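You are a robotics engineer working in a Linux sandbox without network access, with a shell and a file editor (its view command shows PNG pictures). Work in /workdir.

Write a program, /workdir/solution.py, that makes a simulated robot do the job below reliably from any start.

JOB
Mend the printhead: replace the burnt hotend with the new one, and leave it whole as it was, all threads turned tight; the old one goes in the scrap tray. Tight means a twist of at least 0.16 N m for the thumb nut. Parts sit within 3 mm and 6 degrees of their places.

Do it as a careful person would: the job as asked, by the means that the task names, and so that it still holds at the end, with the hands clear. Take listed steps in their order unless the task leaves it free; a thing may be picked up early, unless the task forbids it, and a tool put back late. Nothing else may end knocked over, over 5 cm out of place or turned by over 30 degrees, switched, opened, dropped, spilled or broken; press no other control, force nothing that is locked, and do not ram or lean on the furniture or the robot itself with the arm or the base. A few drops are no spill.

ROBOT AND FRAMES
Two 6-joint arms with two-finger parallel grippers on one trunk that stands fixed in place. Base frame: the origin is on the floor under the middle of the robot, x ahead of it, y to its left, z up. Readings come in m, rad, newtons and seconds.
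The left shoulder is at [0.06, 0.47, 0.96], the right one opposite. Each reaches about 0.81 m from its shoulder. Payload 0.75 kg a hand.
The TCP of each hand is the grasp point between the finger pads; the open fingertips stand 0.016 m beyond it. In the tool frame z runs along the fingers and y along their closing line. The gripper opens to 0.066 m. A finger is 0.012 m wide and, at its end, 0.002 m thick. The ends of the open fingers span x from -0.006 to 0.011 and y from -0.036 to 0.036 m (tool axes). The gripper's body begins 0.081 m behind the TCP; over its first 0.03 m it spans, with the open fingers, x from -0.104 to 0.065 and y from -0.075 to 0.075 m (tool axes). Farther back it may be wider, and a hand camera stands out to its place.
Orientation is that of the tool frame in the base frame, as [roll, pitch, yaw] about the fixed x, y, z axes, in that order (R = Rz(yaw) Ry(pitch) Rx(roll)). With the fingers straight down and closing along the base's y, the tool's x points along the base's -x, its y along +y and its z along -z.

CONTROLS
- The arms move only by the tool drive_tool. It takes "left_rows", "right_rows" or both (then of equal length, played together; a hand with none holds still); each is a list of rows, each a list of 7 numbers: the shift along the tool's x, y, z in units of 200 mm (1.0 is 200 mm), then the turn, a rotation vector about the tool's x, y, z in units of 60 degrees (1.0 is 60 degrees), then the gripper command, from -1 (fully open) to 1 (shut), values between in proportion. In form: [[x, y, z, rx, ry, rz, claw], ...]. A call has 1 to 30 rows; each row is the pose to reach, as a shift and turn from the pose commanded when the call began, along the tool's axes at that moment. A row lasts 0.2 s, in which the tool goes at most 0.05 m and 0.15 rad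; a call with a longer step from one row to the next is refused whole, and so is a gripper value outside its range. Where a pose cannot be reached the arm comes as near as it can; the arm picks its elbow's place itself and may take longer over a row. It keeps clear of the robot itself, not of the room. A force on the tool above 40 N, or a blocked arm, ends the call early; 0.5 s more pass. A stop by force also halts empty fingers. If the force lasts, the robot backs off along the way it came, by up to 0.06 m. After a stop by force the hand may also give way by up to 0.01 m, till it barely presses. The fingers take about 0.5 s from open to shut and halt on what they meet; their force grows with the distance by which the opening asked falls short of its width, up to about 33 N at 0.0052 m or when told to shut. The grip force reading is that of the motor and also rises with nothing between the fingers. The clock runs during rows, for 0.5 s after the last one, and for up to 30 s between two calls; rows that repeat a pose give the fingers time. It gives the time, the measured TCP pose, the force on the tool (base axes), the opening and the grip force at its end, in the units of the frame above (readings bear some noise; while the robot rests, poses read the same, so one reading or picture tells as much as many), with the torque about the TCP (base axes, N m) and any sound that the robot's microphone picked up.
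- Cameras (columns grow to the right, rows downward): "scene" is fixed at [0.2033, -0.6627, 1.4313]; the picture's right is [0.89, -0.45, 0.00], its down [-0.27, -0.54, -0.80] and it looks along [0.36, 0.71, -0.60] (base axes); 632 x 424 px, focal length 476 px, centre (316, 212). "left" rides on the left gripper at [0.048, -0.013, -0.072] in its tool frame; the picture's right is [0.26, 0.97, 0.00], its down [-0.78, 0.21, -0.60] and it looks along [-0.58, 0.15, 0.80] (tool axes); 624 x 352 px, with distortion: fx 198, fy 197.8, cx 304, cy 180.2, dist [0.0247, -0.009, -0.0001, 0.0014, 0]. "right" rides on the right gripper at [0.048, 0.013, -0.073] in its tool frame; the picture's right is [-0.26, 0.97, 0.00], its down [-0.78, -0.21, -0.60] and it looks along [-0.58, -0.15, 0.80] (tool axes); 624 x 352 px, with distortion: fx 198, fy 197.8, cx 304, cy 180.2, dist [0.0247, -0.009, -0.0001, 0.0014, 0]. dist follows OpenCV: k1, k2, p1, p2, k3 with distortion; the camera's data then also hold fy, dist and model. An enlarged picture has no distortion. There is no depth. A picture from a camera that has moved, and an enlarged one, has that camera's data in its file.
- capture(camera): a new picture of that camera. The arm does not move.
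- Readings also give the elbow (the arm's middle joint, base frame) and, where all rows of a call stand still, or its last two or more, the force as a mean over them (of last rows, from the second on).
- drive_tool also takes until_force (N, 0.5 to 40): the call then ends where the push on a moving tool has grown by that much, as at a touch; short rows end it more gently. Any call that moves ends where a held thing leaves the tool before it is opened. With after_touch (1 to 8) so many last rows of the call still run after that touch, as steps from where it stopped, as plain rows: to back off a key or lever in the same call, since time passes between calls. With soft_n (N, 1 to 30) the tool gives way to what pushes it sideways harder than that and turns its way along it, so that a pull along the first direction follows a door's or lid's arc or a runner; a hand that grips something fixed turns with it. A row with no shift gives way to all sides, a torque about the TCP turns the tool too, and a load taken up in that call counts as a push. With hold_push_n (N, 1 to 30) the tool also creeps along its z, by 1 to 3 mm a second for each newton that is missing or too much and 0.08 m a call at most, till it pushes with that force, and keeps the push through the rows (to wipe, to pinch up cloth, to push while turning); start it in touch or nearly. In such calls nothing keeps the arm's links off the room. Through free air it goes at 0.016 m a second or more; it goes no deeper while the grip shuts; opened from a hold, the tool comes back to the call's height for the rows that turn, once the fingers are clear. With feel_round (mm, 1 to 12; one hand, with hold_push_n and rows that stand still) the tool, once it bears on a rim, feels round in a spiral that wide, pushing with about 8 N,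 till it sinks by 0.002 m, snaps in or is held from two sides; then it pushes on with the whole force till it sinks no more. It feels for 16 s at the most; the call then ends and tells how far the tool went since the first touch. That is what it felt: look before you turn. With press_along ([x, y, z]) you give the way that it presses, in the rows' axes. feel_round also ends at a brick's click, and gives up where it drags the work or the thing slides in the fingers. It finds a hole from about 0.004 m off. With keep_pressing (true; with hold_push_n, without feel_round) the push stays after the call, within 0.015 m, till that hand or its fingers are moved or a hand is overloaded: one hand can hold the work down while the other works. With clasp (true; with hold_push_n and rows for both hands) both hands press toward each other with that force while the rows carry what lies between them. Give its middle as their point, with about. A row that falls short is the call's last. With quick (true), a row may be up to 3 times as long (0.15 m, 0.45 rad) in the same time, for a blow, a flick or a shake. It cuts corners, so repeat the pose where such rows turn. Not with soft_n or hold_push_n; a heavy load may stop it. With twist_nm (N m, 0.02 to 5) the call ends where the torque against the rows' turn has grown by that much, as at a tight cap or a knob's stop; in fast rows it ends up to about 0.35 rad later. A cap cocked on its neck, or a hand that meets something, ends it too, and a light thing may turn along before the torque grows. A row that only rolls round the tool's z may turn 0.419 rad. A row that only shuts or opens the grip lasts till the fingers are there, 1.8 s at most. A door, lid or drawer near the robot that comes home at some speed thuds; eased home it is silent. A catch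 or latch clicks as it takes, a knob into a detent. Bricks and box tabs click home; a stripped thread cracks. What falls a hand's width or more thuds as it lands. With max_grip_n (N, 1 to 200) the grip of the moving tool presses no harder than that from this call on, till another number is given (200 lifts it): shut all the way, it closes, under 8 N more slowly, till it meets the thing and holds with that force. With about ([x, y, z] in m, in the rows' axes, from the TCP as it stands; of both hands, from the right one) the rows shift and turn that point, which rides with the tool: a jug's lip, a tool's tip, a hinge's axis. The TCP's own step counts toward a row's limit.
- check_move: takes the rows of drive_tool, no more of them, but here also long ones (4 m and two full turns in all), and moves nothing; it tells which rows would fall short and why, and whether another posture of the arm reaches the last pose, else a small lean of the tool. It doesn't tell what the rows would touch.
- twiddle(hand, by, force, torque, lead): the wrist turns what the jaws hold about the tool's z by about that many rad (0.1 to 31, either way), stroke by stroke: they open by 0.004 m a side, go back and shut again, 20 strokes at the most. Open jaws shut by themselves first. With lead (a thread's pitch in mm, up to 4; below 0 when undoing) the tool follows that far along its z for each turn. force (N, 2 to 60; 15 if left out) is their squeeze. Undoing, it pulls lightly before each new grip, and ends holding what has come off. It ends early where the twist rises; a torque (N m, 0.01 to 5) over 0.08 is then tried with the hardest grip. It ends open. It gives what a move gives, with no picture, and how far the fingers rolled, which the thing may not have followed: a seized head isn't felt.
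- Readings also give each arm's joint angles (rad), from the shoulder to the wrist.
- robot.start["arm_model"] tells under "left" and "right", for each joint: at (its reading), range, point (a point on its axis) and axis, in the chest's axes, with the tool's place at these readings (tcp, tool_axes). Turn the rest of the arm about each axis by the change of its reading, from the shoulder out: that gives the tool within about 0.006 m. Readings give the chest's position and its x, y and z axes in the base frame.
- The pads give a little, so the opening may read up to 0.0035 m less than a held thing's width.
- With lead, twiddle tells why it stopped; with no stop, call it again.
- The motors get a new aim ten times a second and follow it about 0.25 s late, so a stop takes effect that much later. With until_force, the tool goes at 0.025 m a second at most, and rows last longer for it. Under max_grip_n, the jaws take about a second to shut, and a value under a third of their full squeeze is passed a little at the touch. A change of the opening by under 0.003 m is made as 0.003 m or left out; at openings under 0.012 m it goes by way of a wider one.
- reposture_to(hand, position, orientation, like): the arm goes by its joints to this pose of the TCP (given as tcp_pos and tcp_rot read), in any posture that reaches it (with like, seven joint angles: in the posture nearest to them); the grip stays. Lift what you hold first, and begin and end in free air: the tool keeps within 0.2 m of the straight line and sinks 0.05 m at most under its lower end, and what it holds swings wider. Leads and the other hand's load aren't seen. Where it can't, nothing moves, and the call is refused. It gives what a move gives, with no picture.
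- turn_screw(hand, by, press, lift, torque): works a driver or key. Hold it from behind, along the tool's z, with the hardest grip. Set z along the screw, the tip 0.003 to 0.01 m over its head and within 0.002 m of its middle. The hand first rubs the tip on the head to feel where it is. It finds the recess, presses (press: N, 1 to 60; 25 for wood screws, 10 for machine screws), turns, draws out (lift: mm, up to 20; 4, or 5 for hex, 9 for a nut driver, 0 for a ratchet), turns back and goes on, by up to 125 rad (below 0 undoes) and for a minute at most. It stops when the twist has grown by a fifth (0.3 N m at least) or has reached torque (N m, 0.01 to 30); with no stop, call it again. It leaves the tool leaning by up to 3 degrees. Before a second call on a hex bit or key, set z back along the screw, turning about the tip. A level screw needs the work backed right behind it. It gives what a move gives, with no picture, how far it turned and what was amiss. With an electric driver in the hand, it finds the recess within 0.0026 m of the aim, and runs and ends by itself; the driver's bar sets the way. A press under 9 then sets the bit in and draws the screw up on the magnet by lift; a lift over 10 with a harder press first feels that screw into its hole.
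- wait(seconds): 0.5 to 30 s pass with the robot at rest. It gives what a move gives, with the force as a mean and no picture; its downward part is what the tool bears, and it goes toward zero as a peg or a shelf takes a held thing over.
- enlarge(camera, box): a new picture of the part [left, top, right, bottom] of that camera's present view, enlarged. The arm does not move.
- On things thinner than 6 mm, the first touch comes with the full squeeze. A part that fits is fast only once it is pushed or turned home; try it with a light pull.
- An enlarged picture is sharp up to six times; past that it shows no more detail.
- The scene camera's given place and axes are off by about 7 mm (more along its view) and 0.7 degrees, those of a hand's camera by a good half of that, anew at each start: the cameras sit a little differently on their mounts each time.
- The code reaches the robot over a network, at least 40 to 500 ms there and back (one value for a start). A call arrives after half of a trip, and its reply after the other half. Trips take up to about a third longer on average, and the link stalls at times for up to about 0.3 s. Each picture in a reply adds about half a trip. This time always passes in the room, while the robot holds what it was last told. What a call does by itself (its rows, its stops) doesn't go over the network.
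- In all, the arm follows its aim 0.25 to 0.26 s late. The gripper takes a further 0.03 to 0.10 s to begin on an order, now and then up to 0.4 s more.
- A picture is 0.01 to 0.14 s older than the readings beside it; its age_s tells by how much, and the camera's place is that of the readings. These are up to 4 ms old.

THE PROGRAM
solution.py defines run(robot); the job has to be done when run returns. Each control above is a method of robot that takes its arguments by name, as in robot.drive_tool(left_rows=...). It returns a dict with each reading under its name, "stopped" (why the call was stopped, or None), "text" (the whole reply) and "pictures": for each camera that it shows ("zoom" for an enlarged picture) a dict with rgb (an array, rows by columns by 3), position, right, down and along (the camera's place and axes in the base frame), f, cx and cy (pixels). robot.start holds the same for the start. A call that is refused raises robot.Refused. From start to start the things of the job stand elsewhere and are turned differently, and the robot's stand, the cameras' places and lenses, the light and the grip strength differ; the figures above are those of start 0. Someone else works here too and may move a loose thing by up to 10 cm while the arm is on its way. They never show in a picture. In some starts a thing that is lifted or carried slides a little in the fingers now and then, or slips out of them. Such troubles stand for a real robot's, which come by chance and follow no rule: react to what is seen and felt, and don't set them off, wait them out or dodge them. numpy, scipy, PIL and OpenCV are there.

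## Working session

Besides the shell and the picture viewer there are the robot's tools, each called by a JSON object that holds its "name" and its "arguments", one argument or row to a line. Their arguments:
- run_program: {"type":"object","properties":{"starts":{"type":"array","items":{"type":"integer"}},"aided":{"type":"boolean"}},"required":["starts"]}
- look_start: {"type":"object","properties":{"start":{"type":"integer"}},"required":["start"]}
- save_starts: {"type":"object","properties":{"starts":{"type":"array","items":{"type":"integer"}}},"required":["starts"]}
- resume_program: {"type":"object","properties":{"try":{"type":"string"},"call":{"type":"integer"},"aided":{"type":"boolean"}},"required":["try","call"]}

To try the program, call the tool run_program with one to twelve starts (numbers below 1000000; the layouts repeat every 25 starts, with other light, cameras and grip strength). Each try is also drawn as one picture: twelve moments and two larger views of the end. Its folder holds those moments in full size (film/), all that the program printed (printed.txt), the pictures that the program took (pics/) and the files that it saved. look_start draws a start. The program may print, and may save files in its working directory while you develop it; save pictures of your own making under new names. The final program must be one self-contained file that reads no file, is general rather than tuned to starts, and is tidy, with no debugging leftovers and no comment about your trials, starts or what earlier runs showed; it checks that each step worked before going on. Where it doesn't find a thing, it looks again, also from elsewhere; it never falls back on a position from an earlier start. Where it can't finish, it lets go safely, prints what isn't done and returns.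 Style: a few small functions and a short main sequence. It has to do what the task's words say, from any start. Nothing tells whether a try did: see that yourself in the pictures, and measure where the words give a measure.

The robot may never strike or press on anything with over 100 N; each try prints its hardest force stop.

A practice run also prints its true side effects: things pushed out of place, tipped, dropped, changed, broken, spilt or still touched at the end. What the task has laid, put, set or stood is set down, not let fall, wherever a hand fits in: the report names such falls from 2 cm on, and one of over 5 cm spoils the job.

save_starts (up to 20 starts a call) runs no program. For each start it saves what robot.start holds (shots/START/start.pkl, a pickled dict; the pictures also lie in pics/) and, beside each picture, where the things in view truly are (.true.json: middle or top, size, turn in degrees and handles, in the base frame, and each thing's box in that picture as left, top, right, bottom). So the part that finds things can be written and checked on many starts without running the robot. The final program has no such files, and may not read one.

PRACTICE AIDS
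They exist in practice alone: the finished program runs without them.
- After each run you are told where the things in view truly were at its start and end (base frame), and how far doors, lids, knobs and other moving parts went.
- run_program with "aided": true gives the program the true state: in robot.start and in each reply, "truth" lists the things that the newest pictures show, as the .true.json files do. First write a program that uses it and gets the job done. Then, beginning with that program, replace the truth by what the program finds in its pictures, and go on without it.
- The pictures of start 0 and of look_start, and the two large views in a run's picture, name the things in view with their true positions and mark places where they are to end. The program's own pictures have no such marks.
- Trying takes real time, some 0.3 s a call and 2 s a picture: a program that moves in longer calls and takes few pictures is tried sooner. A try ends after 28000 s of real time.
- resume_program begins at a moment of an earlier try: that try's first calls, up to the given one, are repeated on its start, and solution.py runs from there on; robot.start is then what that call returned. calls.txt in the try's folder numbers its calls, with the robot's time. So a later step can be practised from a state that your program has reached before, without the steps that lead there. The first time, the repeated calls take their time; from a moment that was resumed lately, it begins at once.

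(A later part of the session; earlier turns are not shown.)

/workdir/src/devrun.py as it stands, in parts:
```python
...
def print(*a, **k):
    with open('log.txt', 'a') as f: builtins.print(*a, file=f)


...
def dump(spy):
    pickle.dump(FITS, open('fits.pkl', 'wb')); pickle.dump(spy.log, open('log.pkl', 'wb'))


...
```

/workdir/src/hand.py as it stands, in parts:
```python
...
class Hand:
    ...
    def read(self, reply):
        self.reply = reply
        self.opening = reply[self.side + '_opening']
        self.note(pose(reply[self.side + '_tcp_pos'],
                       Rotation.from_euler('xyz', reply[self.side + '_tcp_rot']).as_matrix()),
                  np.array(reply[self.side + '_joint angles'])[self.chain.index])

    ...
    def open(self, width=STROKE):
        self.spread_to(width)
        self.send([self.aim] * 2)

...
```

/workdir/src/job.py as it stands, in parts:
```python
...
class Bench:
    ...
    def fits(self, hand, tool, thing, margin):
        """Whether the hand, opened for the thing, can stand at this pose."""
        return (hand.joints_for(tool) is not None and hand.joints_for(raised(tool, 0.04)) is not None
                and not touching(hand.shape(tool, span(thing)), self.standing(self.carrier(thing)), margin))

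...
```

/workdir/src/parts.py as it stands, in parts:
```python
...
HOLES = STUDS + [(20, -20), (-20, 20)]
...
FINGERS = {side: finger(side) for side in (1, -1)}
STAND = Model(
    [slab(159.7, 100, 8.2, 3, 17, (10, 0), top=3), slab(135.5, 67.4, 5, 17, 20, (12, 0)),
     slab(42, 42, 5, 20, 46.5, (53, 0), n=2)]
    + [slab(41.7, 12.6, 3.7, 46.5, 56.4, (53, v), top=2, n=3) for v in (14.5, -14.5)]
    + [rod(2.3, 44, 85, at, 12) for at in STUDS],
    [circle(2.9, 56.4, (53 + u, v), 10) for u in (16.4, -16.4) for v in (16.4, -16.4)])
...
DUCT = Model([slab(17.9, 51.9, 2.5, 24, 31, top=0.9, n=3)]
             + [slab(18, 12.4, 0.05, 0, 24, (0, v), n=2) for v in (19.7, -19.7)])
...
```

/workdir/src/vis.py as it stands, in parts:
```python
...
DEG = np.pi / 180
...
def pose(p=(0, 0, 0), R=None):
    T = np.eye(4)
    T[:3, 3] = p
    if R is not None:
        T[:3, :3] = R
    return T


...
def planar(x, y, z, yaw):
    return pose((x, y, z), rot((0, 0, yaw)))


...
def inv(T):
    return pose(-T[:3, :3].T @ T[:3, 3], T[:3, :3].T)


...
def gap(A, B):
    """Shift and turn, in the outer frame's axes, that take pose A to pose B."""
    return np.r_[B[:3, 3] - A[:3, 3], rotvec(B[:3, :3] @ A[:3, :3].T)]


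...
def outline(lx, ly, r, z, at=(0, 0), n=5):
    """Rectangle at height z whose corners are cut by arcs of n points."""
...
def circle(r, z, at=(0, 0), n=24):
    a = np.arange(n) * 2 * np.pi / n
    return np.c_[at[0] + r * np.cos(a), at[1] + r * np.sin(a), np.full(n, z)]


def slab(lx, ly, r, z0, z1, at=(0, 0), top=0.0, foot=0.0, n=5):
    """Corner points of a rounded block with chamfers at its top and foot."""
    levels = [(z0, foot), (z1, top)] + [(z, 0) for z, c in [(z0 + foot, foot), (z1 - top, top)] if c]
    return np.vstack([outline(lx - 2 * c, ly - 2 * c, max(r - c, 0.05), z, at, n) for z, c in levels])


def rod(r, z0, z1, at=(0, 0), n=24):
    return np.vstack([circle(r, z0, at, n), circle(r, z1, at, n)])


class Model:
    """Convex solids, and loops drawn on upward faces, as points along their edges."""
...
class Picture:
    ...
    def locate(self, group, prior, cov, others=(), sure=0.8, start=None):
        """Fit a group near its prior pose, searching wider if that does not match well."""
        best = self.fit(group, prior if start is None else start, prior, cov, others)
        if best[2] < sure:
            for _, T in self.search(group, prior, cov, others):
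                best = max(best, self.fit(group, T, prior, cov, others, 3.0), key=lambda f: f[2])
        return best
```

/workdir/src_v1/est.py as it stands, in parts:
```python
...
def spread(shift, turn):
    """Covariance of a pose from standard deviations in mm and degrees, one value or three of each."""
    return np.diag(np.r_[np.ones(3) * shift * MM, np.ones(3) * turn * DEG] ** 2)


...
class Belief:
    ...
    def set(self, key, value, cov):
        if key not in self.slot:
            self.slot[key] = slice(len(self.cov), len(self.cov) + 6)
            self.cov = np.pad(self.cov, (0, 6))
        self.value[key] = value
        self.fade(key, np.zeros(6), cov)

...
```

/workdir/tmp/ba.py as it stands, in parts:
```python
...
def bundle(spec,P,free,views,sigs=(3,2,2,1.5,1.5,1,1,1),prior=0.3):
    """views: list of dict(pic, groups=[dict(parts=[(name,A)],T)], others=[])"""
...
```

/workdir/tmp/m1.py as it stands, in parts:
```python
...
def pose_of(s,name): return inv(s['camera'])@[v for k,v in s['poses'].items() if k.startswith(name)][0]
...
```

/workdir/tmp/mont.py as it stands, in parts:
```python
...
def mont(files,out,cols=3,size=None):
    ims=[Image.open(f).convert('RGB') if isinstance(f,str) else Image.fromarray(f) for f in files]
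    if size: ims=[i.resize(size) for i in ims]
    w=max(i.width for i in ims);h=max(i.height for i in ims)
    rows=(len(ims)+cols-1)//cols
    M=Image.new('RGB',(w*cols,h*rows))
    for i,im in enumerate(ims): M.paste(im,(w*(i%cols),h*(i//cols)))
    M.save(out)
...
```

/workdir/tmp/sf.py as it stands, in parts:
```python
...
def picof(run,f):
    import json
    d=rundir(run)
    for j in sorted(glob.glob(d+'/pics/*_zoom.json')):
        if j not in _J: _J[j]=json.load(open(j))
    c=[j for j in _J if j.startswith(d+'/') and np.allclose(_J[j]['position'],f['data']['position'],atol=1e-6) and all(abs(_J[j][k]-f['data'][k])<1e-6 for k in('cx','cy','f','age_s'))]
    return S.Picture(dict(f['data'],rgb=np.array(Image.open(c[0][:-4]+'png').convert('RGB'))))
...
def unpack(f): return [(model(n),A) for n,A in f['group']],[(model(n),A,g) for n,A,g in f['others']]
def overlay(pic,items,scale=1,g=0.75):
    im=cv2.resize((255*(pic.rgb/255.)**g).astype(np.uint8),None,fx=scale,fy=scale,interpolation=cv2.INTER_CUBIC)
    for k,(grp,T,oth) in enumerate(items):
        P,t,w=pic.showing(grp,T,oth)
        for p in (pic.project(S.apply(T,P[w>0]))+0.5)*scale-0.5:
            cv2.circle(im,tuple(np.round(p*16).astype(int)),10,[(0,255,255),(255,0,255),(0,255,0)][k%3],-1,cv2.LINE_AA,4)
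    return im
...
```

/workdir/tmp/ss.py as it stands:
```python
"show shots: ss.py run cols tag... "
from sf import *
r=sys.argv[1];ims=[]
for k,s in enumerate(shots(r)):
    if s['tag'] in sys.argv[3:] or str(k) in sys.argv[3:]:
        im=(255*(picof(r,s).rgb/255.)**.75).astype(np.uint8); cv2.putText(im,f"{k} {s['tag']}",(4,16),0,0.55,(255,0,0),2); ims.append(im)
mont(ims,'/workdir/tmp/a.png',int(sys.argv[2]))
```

View /workdir/tmp/a.png

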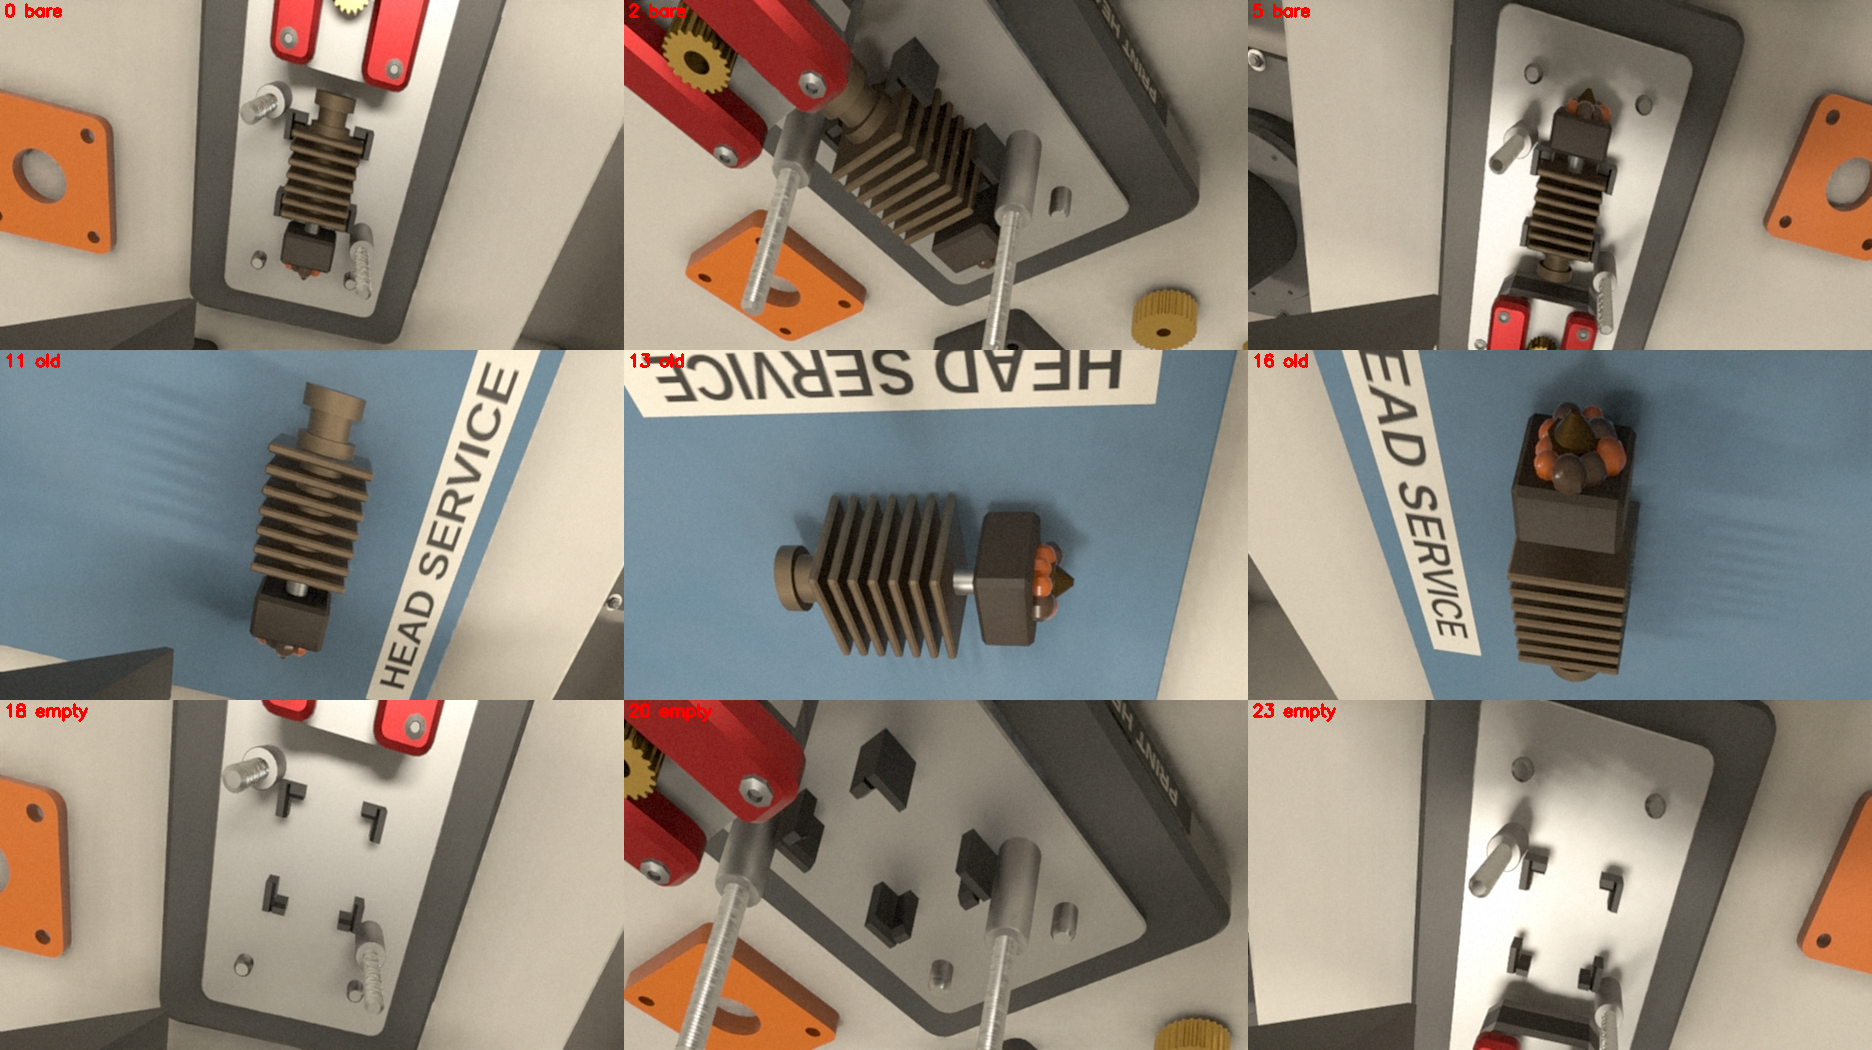

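```bash
cd /workdir/tmp; cat > b4.py <<'EOF'
from m1 import *
import ba
from ba import bundle
def along_x(pts): return np.c_[pts[:,2],pts[:,0],pts[:,1]+12]
def box(x0,x1,y0,y1,z0,z1): return np.array([(x,y,z) for x in(x0,x1) for y in(y0,y1) for z in(z0,z1)],float)
P=dict(bx=159.7,by=100,bu=10,br=8.2,bz0=3,bz1=17,bc=3,px=135.5,py=67.4,pu=12,pr=5,pz=20,
 ax=41.7,ay=12.6,au=53,av=14.5,ar=3.7,az0=46.5,az1=56.4,ac=2,su=16.4,sr=2.9,ml=42,mu=53,mc=5,
 st=20,str=2.3,stz=84,por=4.75,poz=44,
 v0=12.3,v1=15.4,u0=9,u1=17.7,e0=14.4,ev=8.3,kz=30,kz2=33,kc=1.5,ez=30,ez2=33,
 pnu=-39,pnv=19.3,pnr=2.75,pnz=27,
 fw=24,ft=1.8,fp=4.35,g1r=6.5,g1=17.5,g2r=5.25,g2=22,g3=26,hbr=2.5,h0=-31,h1=-19,hw=20,hh=20,hc=1.5,core=5.5,nz=-40)
def spec(P):
    p=type('p',(),P)
    br=[]
    for a in(1,-1):
        for b in(1,-1):
            side=np.array([(u,v,z) for u in(p.u0,p.u1) for v,z in[(p.v0,p.pz),(p.v1,p.pz),(p.v0,p.kz),(p.v1,p.kz2),(p.v0+p.kc,p.kz2)]])
            end=np.array([(u,v,z) for v in(p.ev,p.v0) for u,z in[(p.e0,p.pz),(p.u1,p.pz),(p.e0,p.ez),(p.u1,p.ez2),(p.e0+p.kc,p.ez2)]])
            br+=[side*[a,b,1],end*[a,b,1]]
    stand=([slab(p.bx,p.by,p.br,p.bz0,p.bz1,(p.bu,0),top=p.bc),slab(p.px,p.py,p.pr,p.bz1,p.pz,(p.pu,0)),
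             slab(p.ml,p.ml,p.mc,p.pz,p.az0,(p.mu,0),n=2)]+
            [slab(p.ax,p.ay,p.ar,p.az0,p.az1,(p.au,s*p.av),top=p.ac,n=3) for s in(1,-1)]
            +[rod(p.str,p.poz,p.stz,(s*p.st,s*p.st),12) for s in(1,-1)]+[rod(p.por,p.pz,p.poz,(s*p.st,s*p.st),16) for s in(1,-1)]
            +[rod(p.pnr,p.pz,p.pnz,(p.pnu,s*p.pnv),12) for s in(1,-1)]+br,
            [circle(p.sr,p.az1,(p.au+a*p.su,b*p.su),10) for a in(1,-1) for b in (1,-1)])
    hot=([box(k*p.fp-p.ft/2,k*p.fp+p.ft/2,-p.fw/2,p.fw/2,12-p.fw/2,12+p.fw/2) for k in range(-3,4)]
         +[along_x(rod(r,a,b,n=16)) for r,a,b in[(p.g1r,14,p.g1),(p.g2r,p.g1,p.g2),(p.g1r,p.g2,p.g3),(p.hbr,p.h1,-14)]]
         +[along_x(slab(p.hw,p.hh,p.hc,p.h0,p.h1,n=2))],[])
    return dict(stand=stand,hot=hot)
views=[]
for k in [*range(0,8),*range(18,26)]:
    s=SH[k];pic=picof(r,s);T=pose_of(s,'stand')
    T,c,m=pic.locate([(STAND,pose())],T,spread(2,.5),sure=.9)
    oth=[(model,inv(s['mount'])@pose((0,sd*s['opening']/2,0)),1e-3) for sd,model in FINGERS.items()]
    g=[dict(parts=[('stand',pose())],T=T)]
    if k<8: g.append(dict(parts=[('hot',pose())],T=T@pose((0,0,.02))))
    views.append(dict(pic=pic,groups=g,others=oth,k=k))
M={k:ba.Model(*v) for k,v in spec(P).items()}
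for k in range(11,18):
    s=SH[k];pic=picof(r,s);T=pose_of(s,'burnt')
    oth=[(model,inv(s['mount'])@pose((0,sd*s['opening']/2,0)),1e-3) for sd,model in FINGERS.items()]
    T,c,m=pic.locate([(M['hot'],pose())],T,spread(3,2),oth,sure=.99);print(k,m)
    views.append(dict(pic=pic,groups=[dict(parts=[('hot',pose())],T=T)],others=oth,k=k))
free=[k for k in P if k not in('st','pz','fw','nz','core')]
M=bundle(spec,P,free,views,sigs=(2,2,1.5,1.5,1,1,1,1,1))
for v in views[:8]: print(gap(pose(),inv(v['groups'][0]['T'])@v['groups'][1]['T'])*[1e3,1e3,1e3,57,57,57])
pickle.dump(P,open('b4.pkl','wb'))
ims=[overlay(v['pic'],[([(M[n],A) for n,A in g['parts']],g['T'],v['others']) for g in v['groups']],1.5) for v in views if v['k'] in(18,20,11,13)]
mont(ims,'a.png',2)
EOF
time python3 b4.py
```

```text
11 0.8876749872313454
12 0.8881717404705035
13 0.8806533593103251
14 0.8474316908842001
15 0.9512872195935932
16 0.9119387475314211
17 0.8426886037112101
rms 0.464 bx=159.63(1.0) by=99.87(1.0) bu=9.92(1.0) br=8.09(1.0) bz0=4.57(0.9) bz1=18.67(1.0) bc=4.76(1.0) px=135.40(1.0) py=67.18(1.0) pu=11.89(1.0) pr=4.72(1.0) ax=41.60(0.8) ay=12.56(0.8) au=52.93(0.8) av=14.45(0.8) ar=3.43(0.8) az0=46.11(0.8) az1=56.12(0.8) ac=1.95(0.8) su=16.14(0.8) sr=3.20(0.8) ml=42.03(0.9) mu=52.91(0.9) mc=5.21(1.0) str=2.53(0.9) stz=83.61(0.7) por=4.76(0.9) poz=44.17(0.8) v0=12.42(0.8) v1=15.53(0.9) u0=9.04(0.9) u1=17.52(0.8) e0=14.46(0.9) ev=8.52(0.9) kz=29.95(1.0) kz2=31.99(1.0) kc=1.12(1.0) ez=30.13(0.9) ez2=31.99(0.9) pnu=-39.01(0.9) pnv=19.75(0.9) pnr=3.03(0.9) pnz=26.81(0.8) ft=1.99(1.0) fp=4.46(1.0) g1r=7.21(0.9) g1=17.50(0.9) g2r=5.23(0.9) g2=22.62(1.0) g3=26.84(0.9) hbr=2.33(0.7) h0=-31.86(0.7) h1=-20.16(0.5) hw=20.21(0.7) hh=21.00(0.7) hc=1.16(0.8)
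[-1.553  0.09  14.28   0.257  1.761  0.033]
[-1.427 -0.018 17.486  0.006 -1.068 -0.005]
[-2.833  3.916 15.029 -0.032  0.165  0.245]
[ 0.238  1.113 13.451 -0.802 -0.096 -0.04 ]
[ 2.205  1.375 16.863  0.856  0.516  0.491]
[ 1.617  0.052 13.645  0.16   0.     0.038]
[ 2.714 -1.356 15.147  0.437  0.219 -0.076]
[ 0.447 -0.624 14.758  1.351 -0.07   0.32 ]
real	0m13.044s
user	0m15.191s
sys	0m0.461s
```

View /workdir/tmp/a.png

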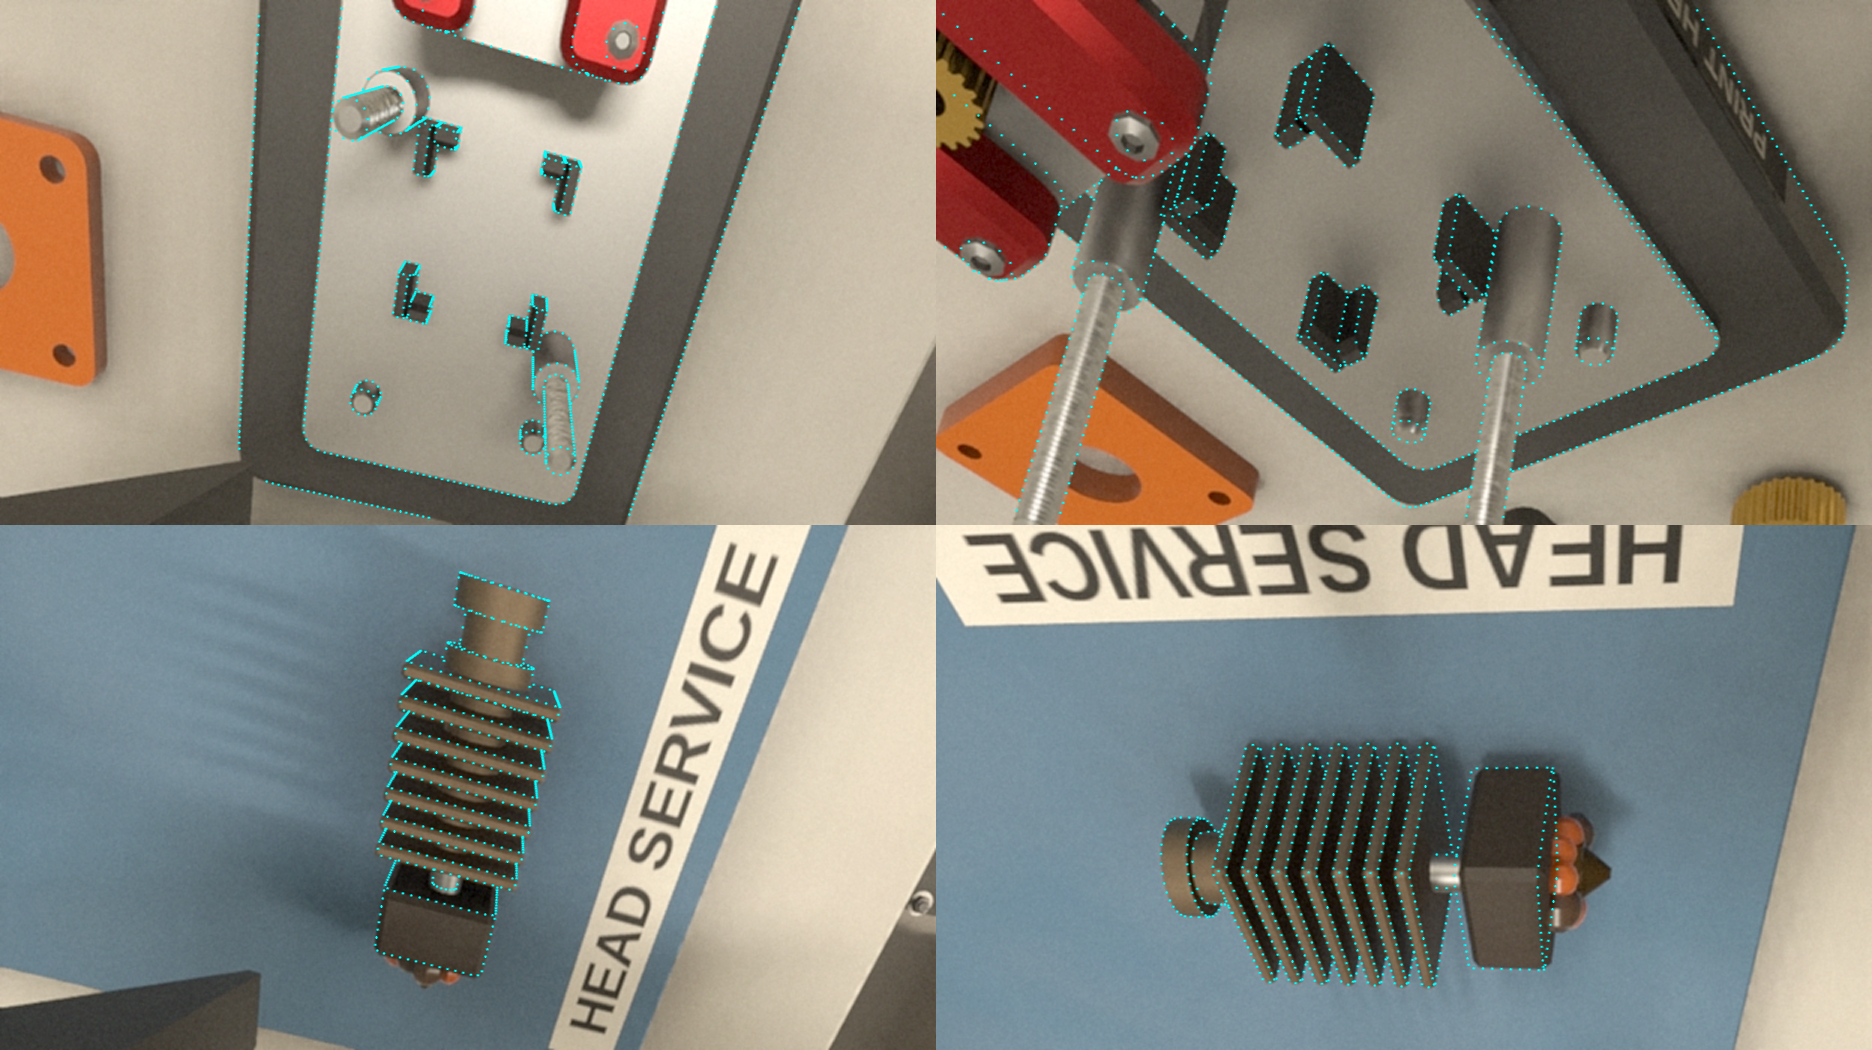

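```bash
cd /workdir/tmp; sed -i 's/    if k<8: g.append.*/    if k<8: g[0]["parts"].append(("hot",pose((0,0,.02))))/; s/^for v in views\[:8\].*//; s/not in(.st.,.pz.,.fw.,.nz.,.core.)/not in("st","pz","nz","core")/' b4.py
python3 - <<'EOF'
import re
s=open('/workdir/tmp/b4.py').read()
s=s.replace("[box(k*p.fp-p.ft/2,k*p.fp+p.ft/2,-p.fw/2,p.fw/2,12-p.fw/2,12+p.fw/2) for k in range(-3,4)]","[along_x(slab(p.fw,p.fw,0.05,k*p.fp-p.ft/2+p.f0,k*p.fp+p.ft/2+p.f0,n=2)) for k in range(-3,4)]").replace("fw=24,","f0=0,fw=23.5,").replace("sigs=(2,2,1.5,1.5,1,1,1,1,1)","sigs=(2,2,2,1.5,1.5,1.5,1,1,1,1,1,1,1)")
open('/workdir/tmp/b4.py','w').write(s)
EOF
python3 b4.py | tail -1; python3 ss.py 018_start13 4 26 27 28 29 30 31 32 33 34 35 36 9
```

```text
rms 0.454 bx=159.73(1.0) by=99.92(1.0) bu=9.94(1.0) br=8.10(1.0) bz0=4.61(0.9) bz1=18.72(1.0) bc=4.82(1.0) px=135.47(1.0) py=67.21(1.0) pu=11.90(1.0) pr=4.72(1.0) ax=41.71(0.8) ay=12.58(0.8) au=52.96(0.8) av=14.47(0.8) ar=3.49(0.8) az0=46.15(0.8) az1=56.18(0.8) ac=1.96(0.8) su=16.10(0.8) sr=3.27(0.8) ml=42.04(0.9) mu=52.92(0.9) mc=5.22(0.9) str=2.53(0.9) stz=83.71(0.7) por=4.76(0.9) poz=44.23(0.8) v0=12.42(0.8) v1=15.53(0.9) u0=9.04(0.9) u1=17.52(0.8) e0=14.46(0.9) ev=8.52(0.9) kz=29.60(0.9) kz2=32.05(1.0) kc=1.10(0.9) ez=30.18(0.9) ez2=32.03(0.9) pnu=-39.02(0.9) pnv=19.76(0.9) pnr=3.03(0.9) pnz=26.84(0.8) f0=0.09(0.9) fw=23.32(1.0) ft=1.92(0.9) fp=4.33(0.9) g1r=6.99(0.9) g1=17.04(0.9) g2r=5.06(1.0) g2=22.03(1.0) g3=26.11(0.9) hbr=2.79(0.7) h0=-30.83(0.7) h1=-20.06(0.6) hw=19.74(0.8) hh=20.10(0.7) hc=1.12(0.9)
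```

View /workdir/tmp/a.png

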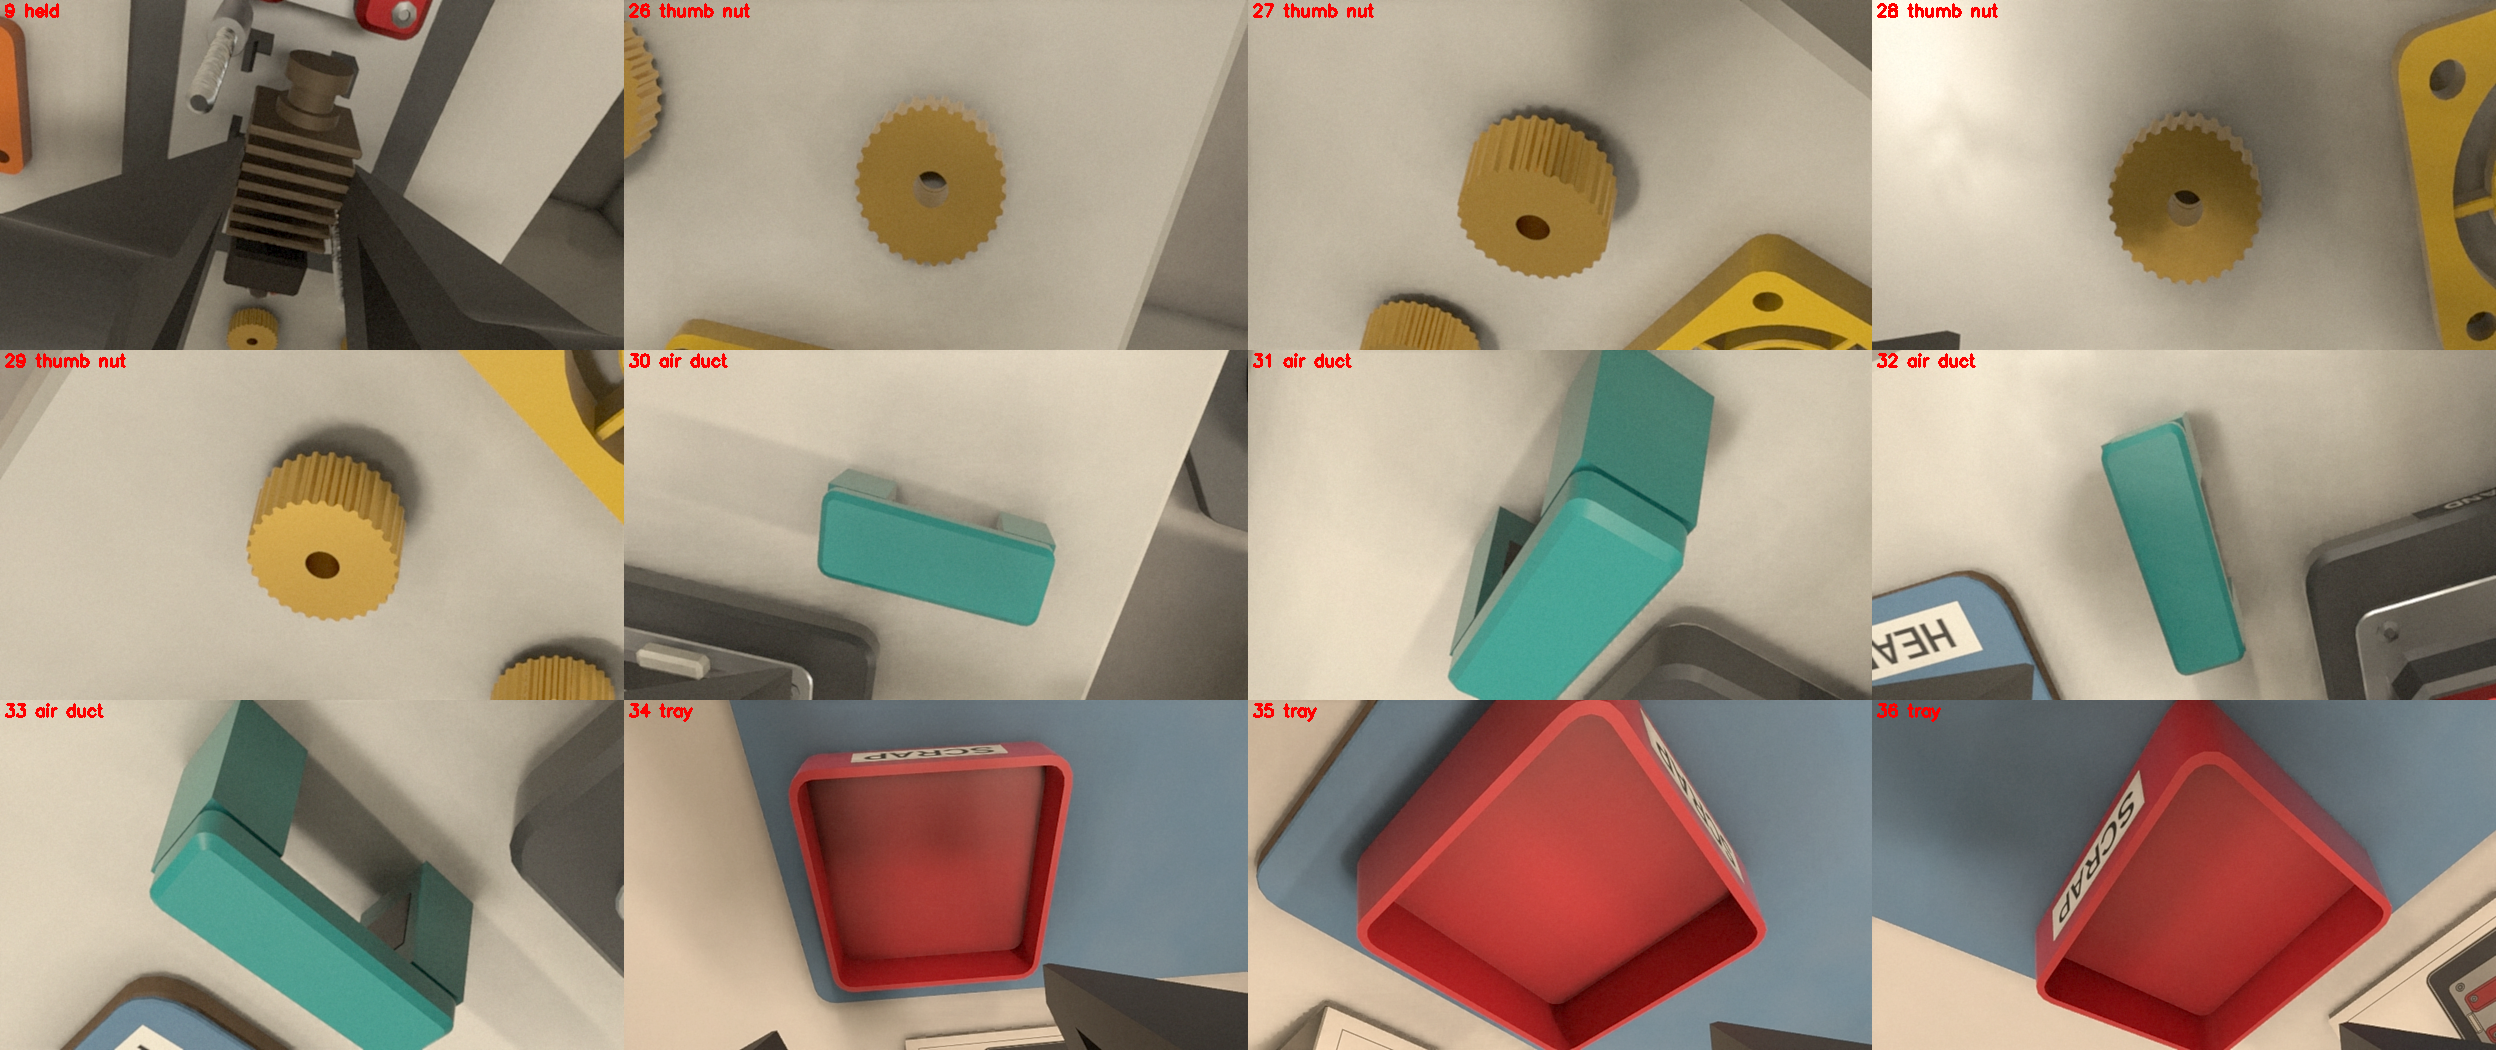

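```bash
cd /workdir/tmp; cat > b5.py <<'EOF'
from m1 import *
import ba
from ba import bundle
P=dict(dx=17.9,dy=51.9,dr=2.5,dz0=24,dz1=31,dc=0.9,lx=18,ly=12.4,lv=19.7,lz=23.5,
  tx=106,ty=96,tr=8,th=28,tw=3,tf=4,
  gl=54,gr=5.1,gh=2.65,gb=21.8,g1=15.3,g2=13.3,g3=7.8,g4=6.1,gz=8,gz2=8,gc=0.3,gf=0.3,
  cl=53.9,cr=5,ch=2.65,cb=10,cc=0.3,cf=0.3,fl=49.9,fr=5.1,fh=2.65,fb=23,fhub=9,fhz=14,fc=0.3,ff=0.3)
def spec(P):
    p=type('p',(),P)
    hs=lambda r,z:[circle(r,z,at,12) for at in HOLES]
    return dict(DUCT=([slab(p.dx,p.dy,p.dr,p.dz0,31,top=p.dc,n=3)]+[slab(p.lx,p.ly,0.06,0,p.lz,(0,s*p.lv),n=2) for s in(1,-1)],[]),
      TRAY=([slab(p.tx,p.ty,p.tr,0,p.th)],[outline(p.tx-2*p.tw,p.ty-2*p.tw,p.tr-p.tw,p.th)]),
      GUARD=([slab(p.gl,p.gl,p.gr,0,8)],hs(p.gh,8)+[circle(p.gb,8,n=48)]+[circle(r,p.gz2,n=n) for r,n in((p.g1,40),(p.g2,40),(p.g3,24),(p.g4,24))]),
      CLAMP=([slab(p.cl,p.cl,p.cr,0,8)],hs(p.ch,8)+[circle(p.cb,8,n=32)]),
      FAN=([slab(p.fl,p.fl,p.fr,0,15)],hs(p.fh,15)+[circle(p.fb,15,n=48),circle(p.fhub,p.fhz,n=32)]))
views=[]
for d in sorted(glob.glob('/workdir/runs/017*')):
    F=fits(d);seen=set()
    for f in F[::-1]:
        n=f['group'][0][0]
        if n in('DUCT','GUARD','CLAMP','FAN') and f['match']>0.7 and f['call'] not in seen:
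            seen.add(f['call']);views.append(dict(pic=picof(d,f),groups=[dict(parts=[(n,pose())],T=f['T'])],others=unpack(f)[1],k=n))
M={k:ba.Model(*v) for k,v in spec(P).items()}
for k in range(30,37):
    s=SH[k];pic=picof(r,s);n='DUCT' if k<34 else 'TRAY'
    T=pose_of(s,'air') if k<34 else inv(s['camera'])@planar(.646,-.336,.748,[t for t in s['truth'] if 'tray' in t['name']][0]['yaw']*DEG)
    oth=[(model,inv(s['mount'])@pose((0,sd*s['opening']/2,0)),1e-3) for sd,model in FINGERS.items()]
    T,c,m=pic.locate([(M[n],pose())],T,spread(3,2) if k<34 else spread(10,3),oth,sure=.99);print(k,m)
    views.append(dict(pic=pic,groups=[dict(parts=[(n,pose())],T=T)],others=oth,k=n))
print([t for t in s['truth'] if 'tray' in t['name']],len(views))
free=[k for k in P if k not in('dz1','gz','gc','gf','cc','cf','fc','ff','tf','tx','gl','cl','fl','dy')]
M=bundle(spec,P,free,views,sigs=(2,2,2,1.5,1.5,1,1,1,1,1))
sel=[]
for n in('DUCT','GUARD','CLAMP','FAN','TRAY'):
    vs=[v for v in views if v['k']==n];sel+=[vs[0],vs[1],vs[-1]]
ims=[overlay(v['pic'],[([(M[n],A) for n,A in g['parts']],g['T'],v['others']) for g in v['groups']],1) for v in sel]
mont(ims,'a.png',3)
EOF
time python3 b5.py
```

```text
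30 0.9190386466132512
31 0.9180312441323786
32 0.9720504870343971
33 0.8627574796084564
34 0.9956689529640603
35 0.9903031130220238
36 0.9820612472753917
[{'name': 'scrap tray', 'top': [0.646, -0.336, 0.752], 'size': [0.1, 0.09], 'yaw': -91.0}, {'name': 'scrap tray', 'centre': [0.646, -0.336, 0.763], 'size': [0.11, 0.1, 0.03], 'yaw': -91.0, 'tilt': 0, 'foot_top_z': [0.748, 0.778]}] 43
rms 0.281 dx=17.72(1.0) dr=2.60(0.9) dz0=24.11(1.0) dc=2.08(1.0) lx=17.98(1.0) ly=12.50(1.0) lv=19.64(1.0) lz=23.47(1.0) ty=96.05(1.0) tr=9.62(1.0) th=26.83(1.0) tw=2.98(1.0) gr=5.12(0.9) gh=2.75(1.0) gb=21.90(1.0) g1=15.33(0.0) g2=13.43(0.0) g3=7.85(0.0) g4=6.11(0.0) gz2=7.03(0.0) cr=5.08(1.0) ch=2.74(1.0) cb=10.44(1.0) fr=5.04(1.0) fh=2.76(1.0) fb=23.11(0.9) fhub=9.00(0.0) fhz=14.00(0.0)
real	0m8.598s
user	0m7.575s
sys	0m0.313s
```

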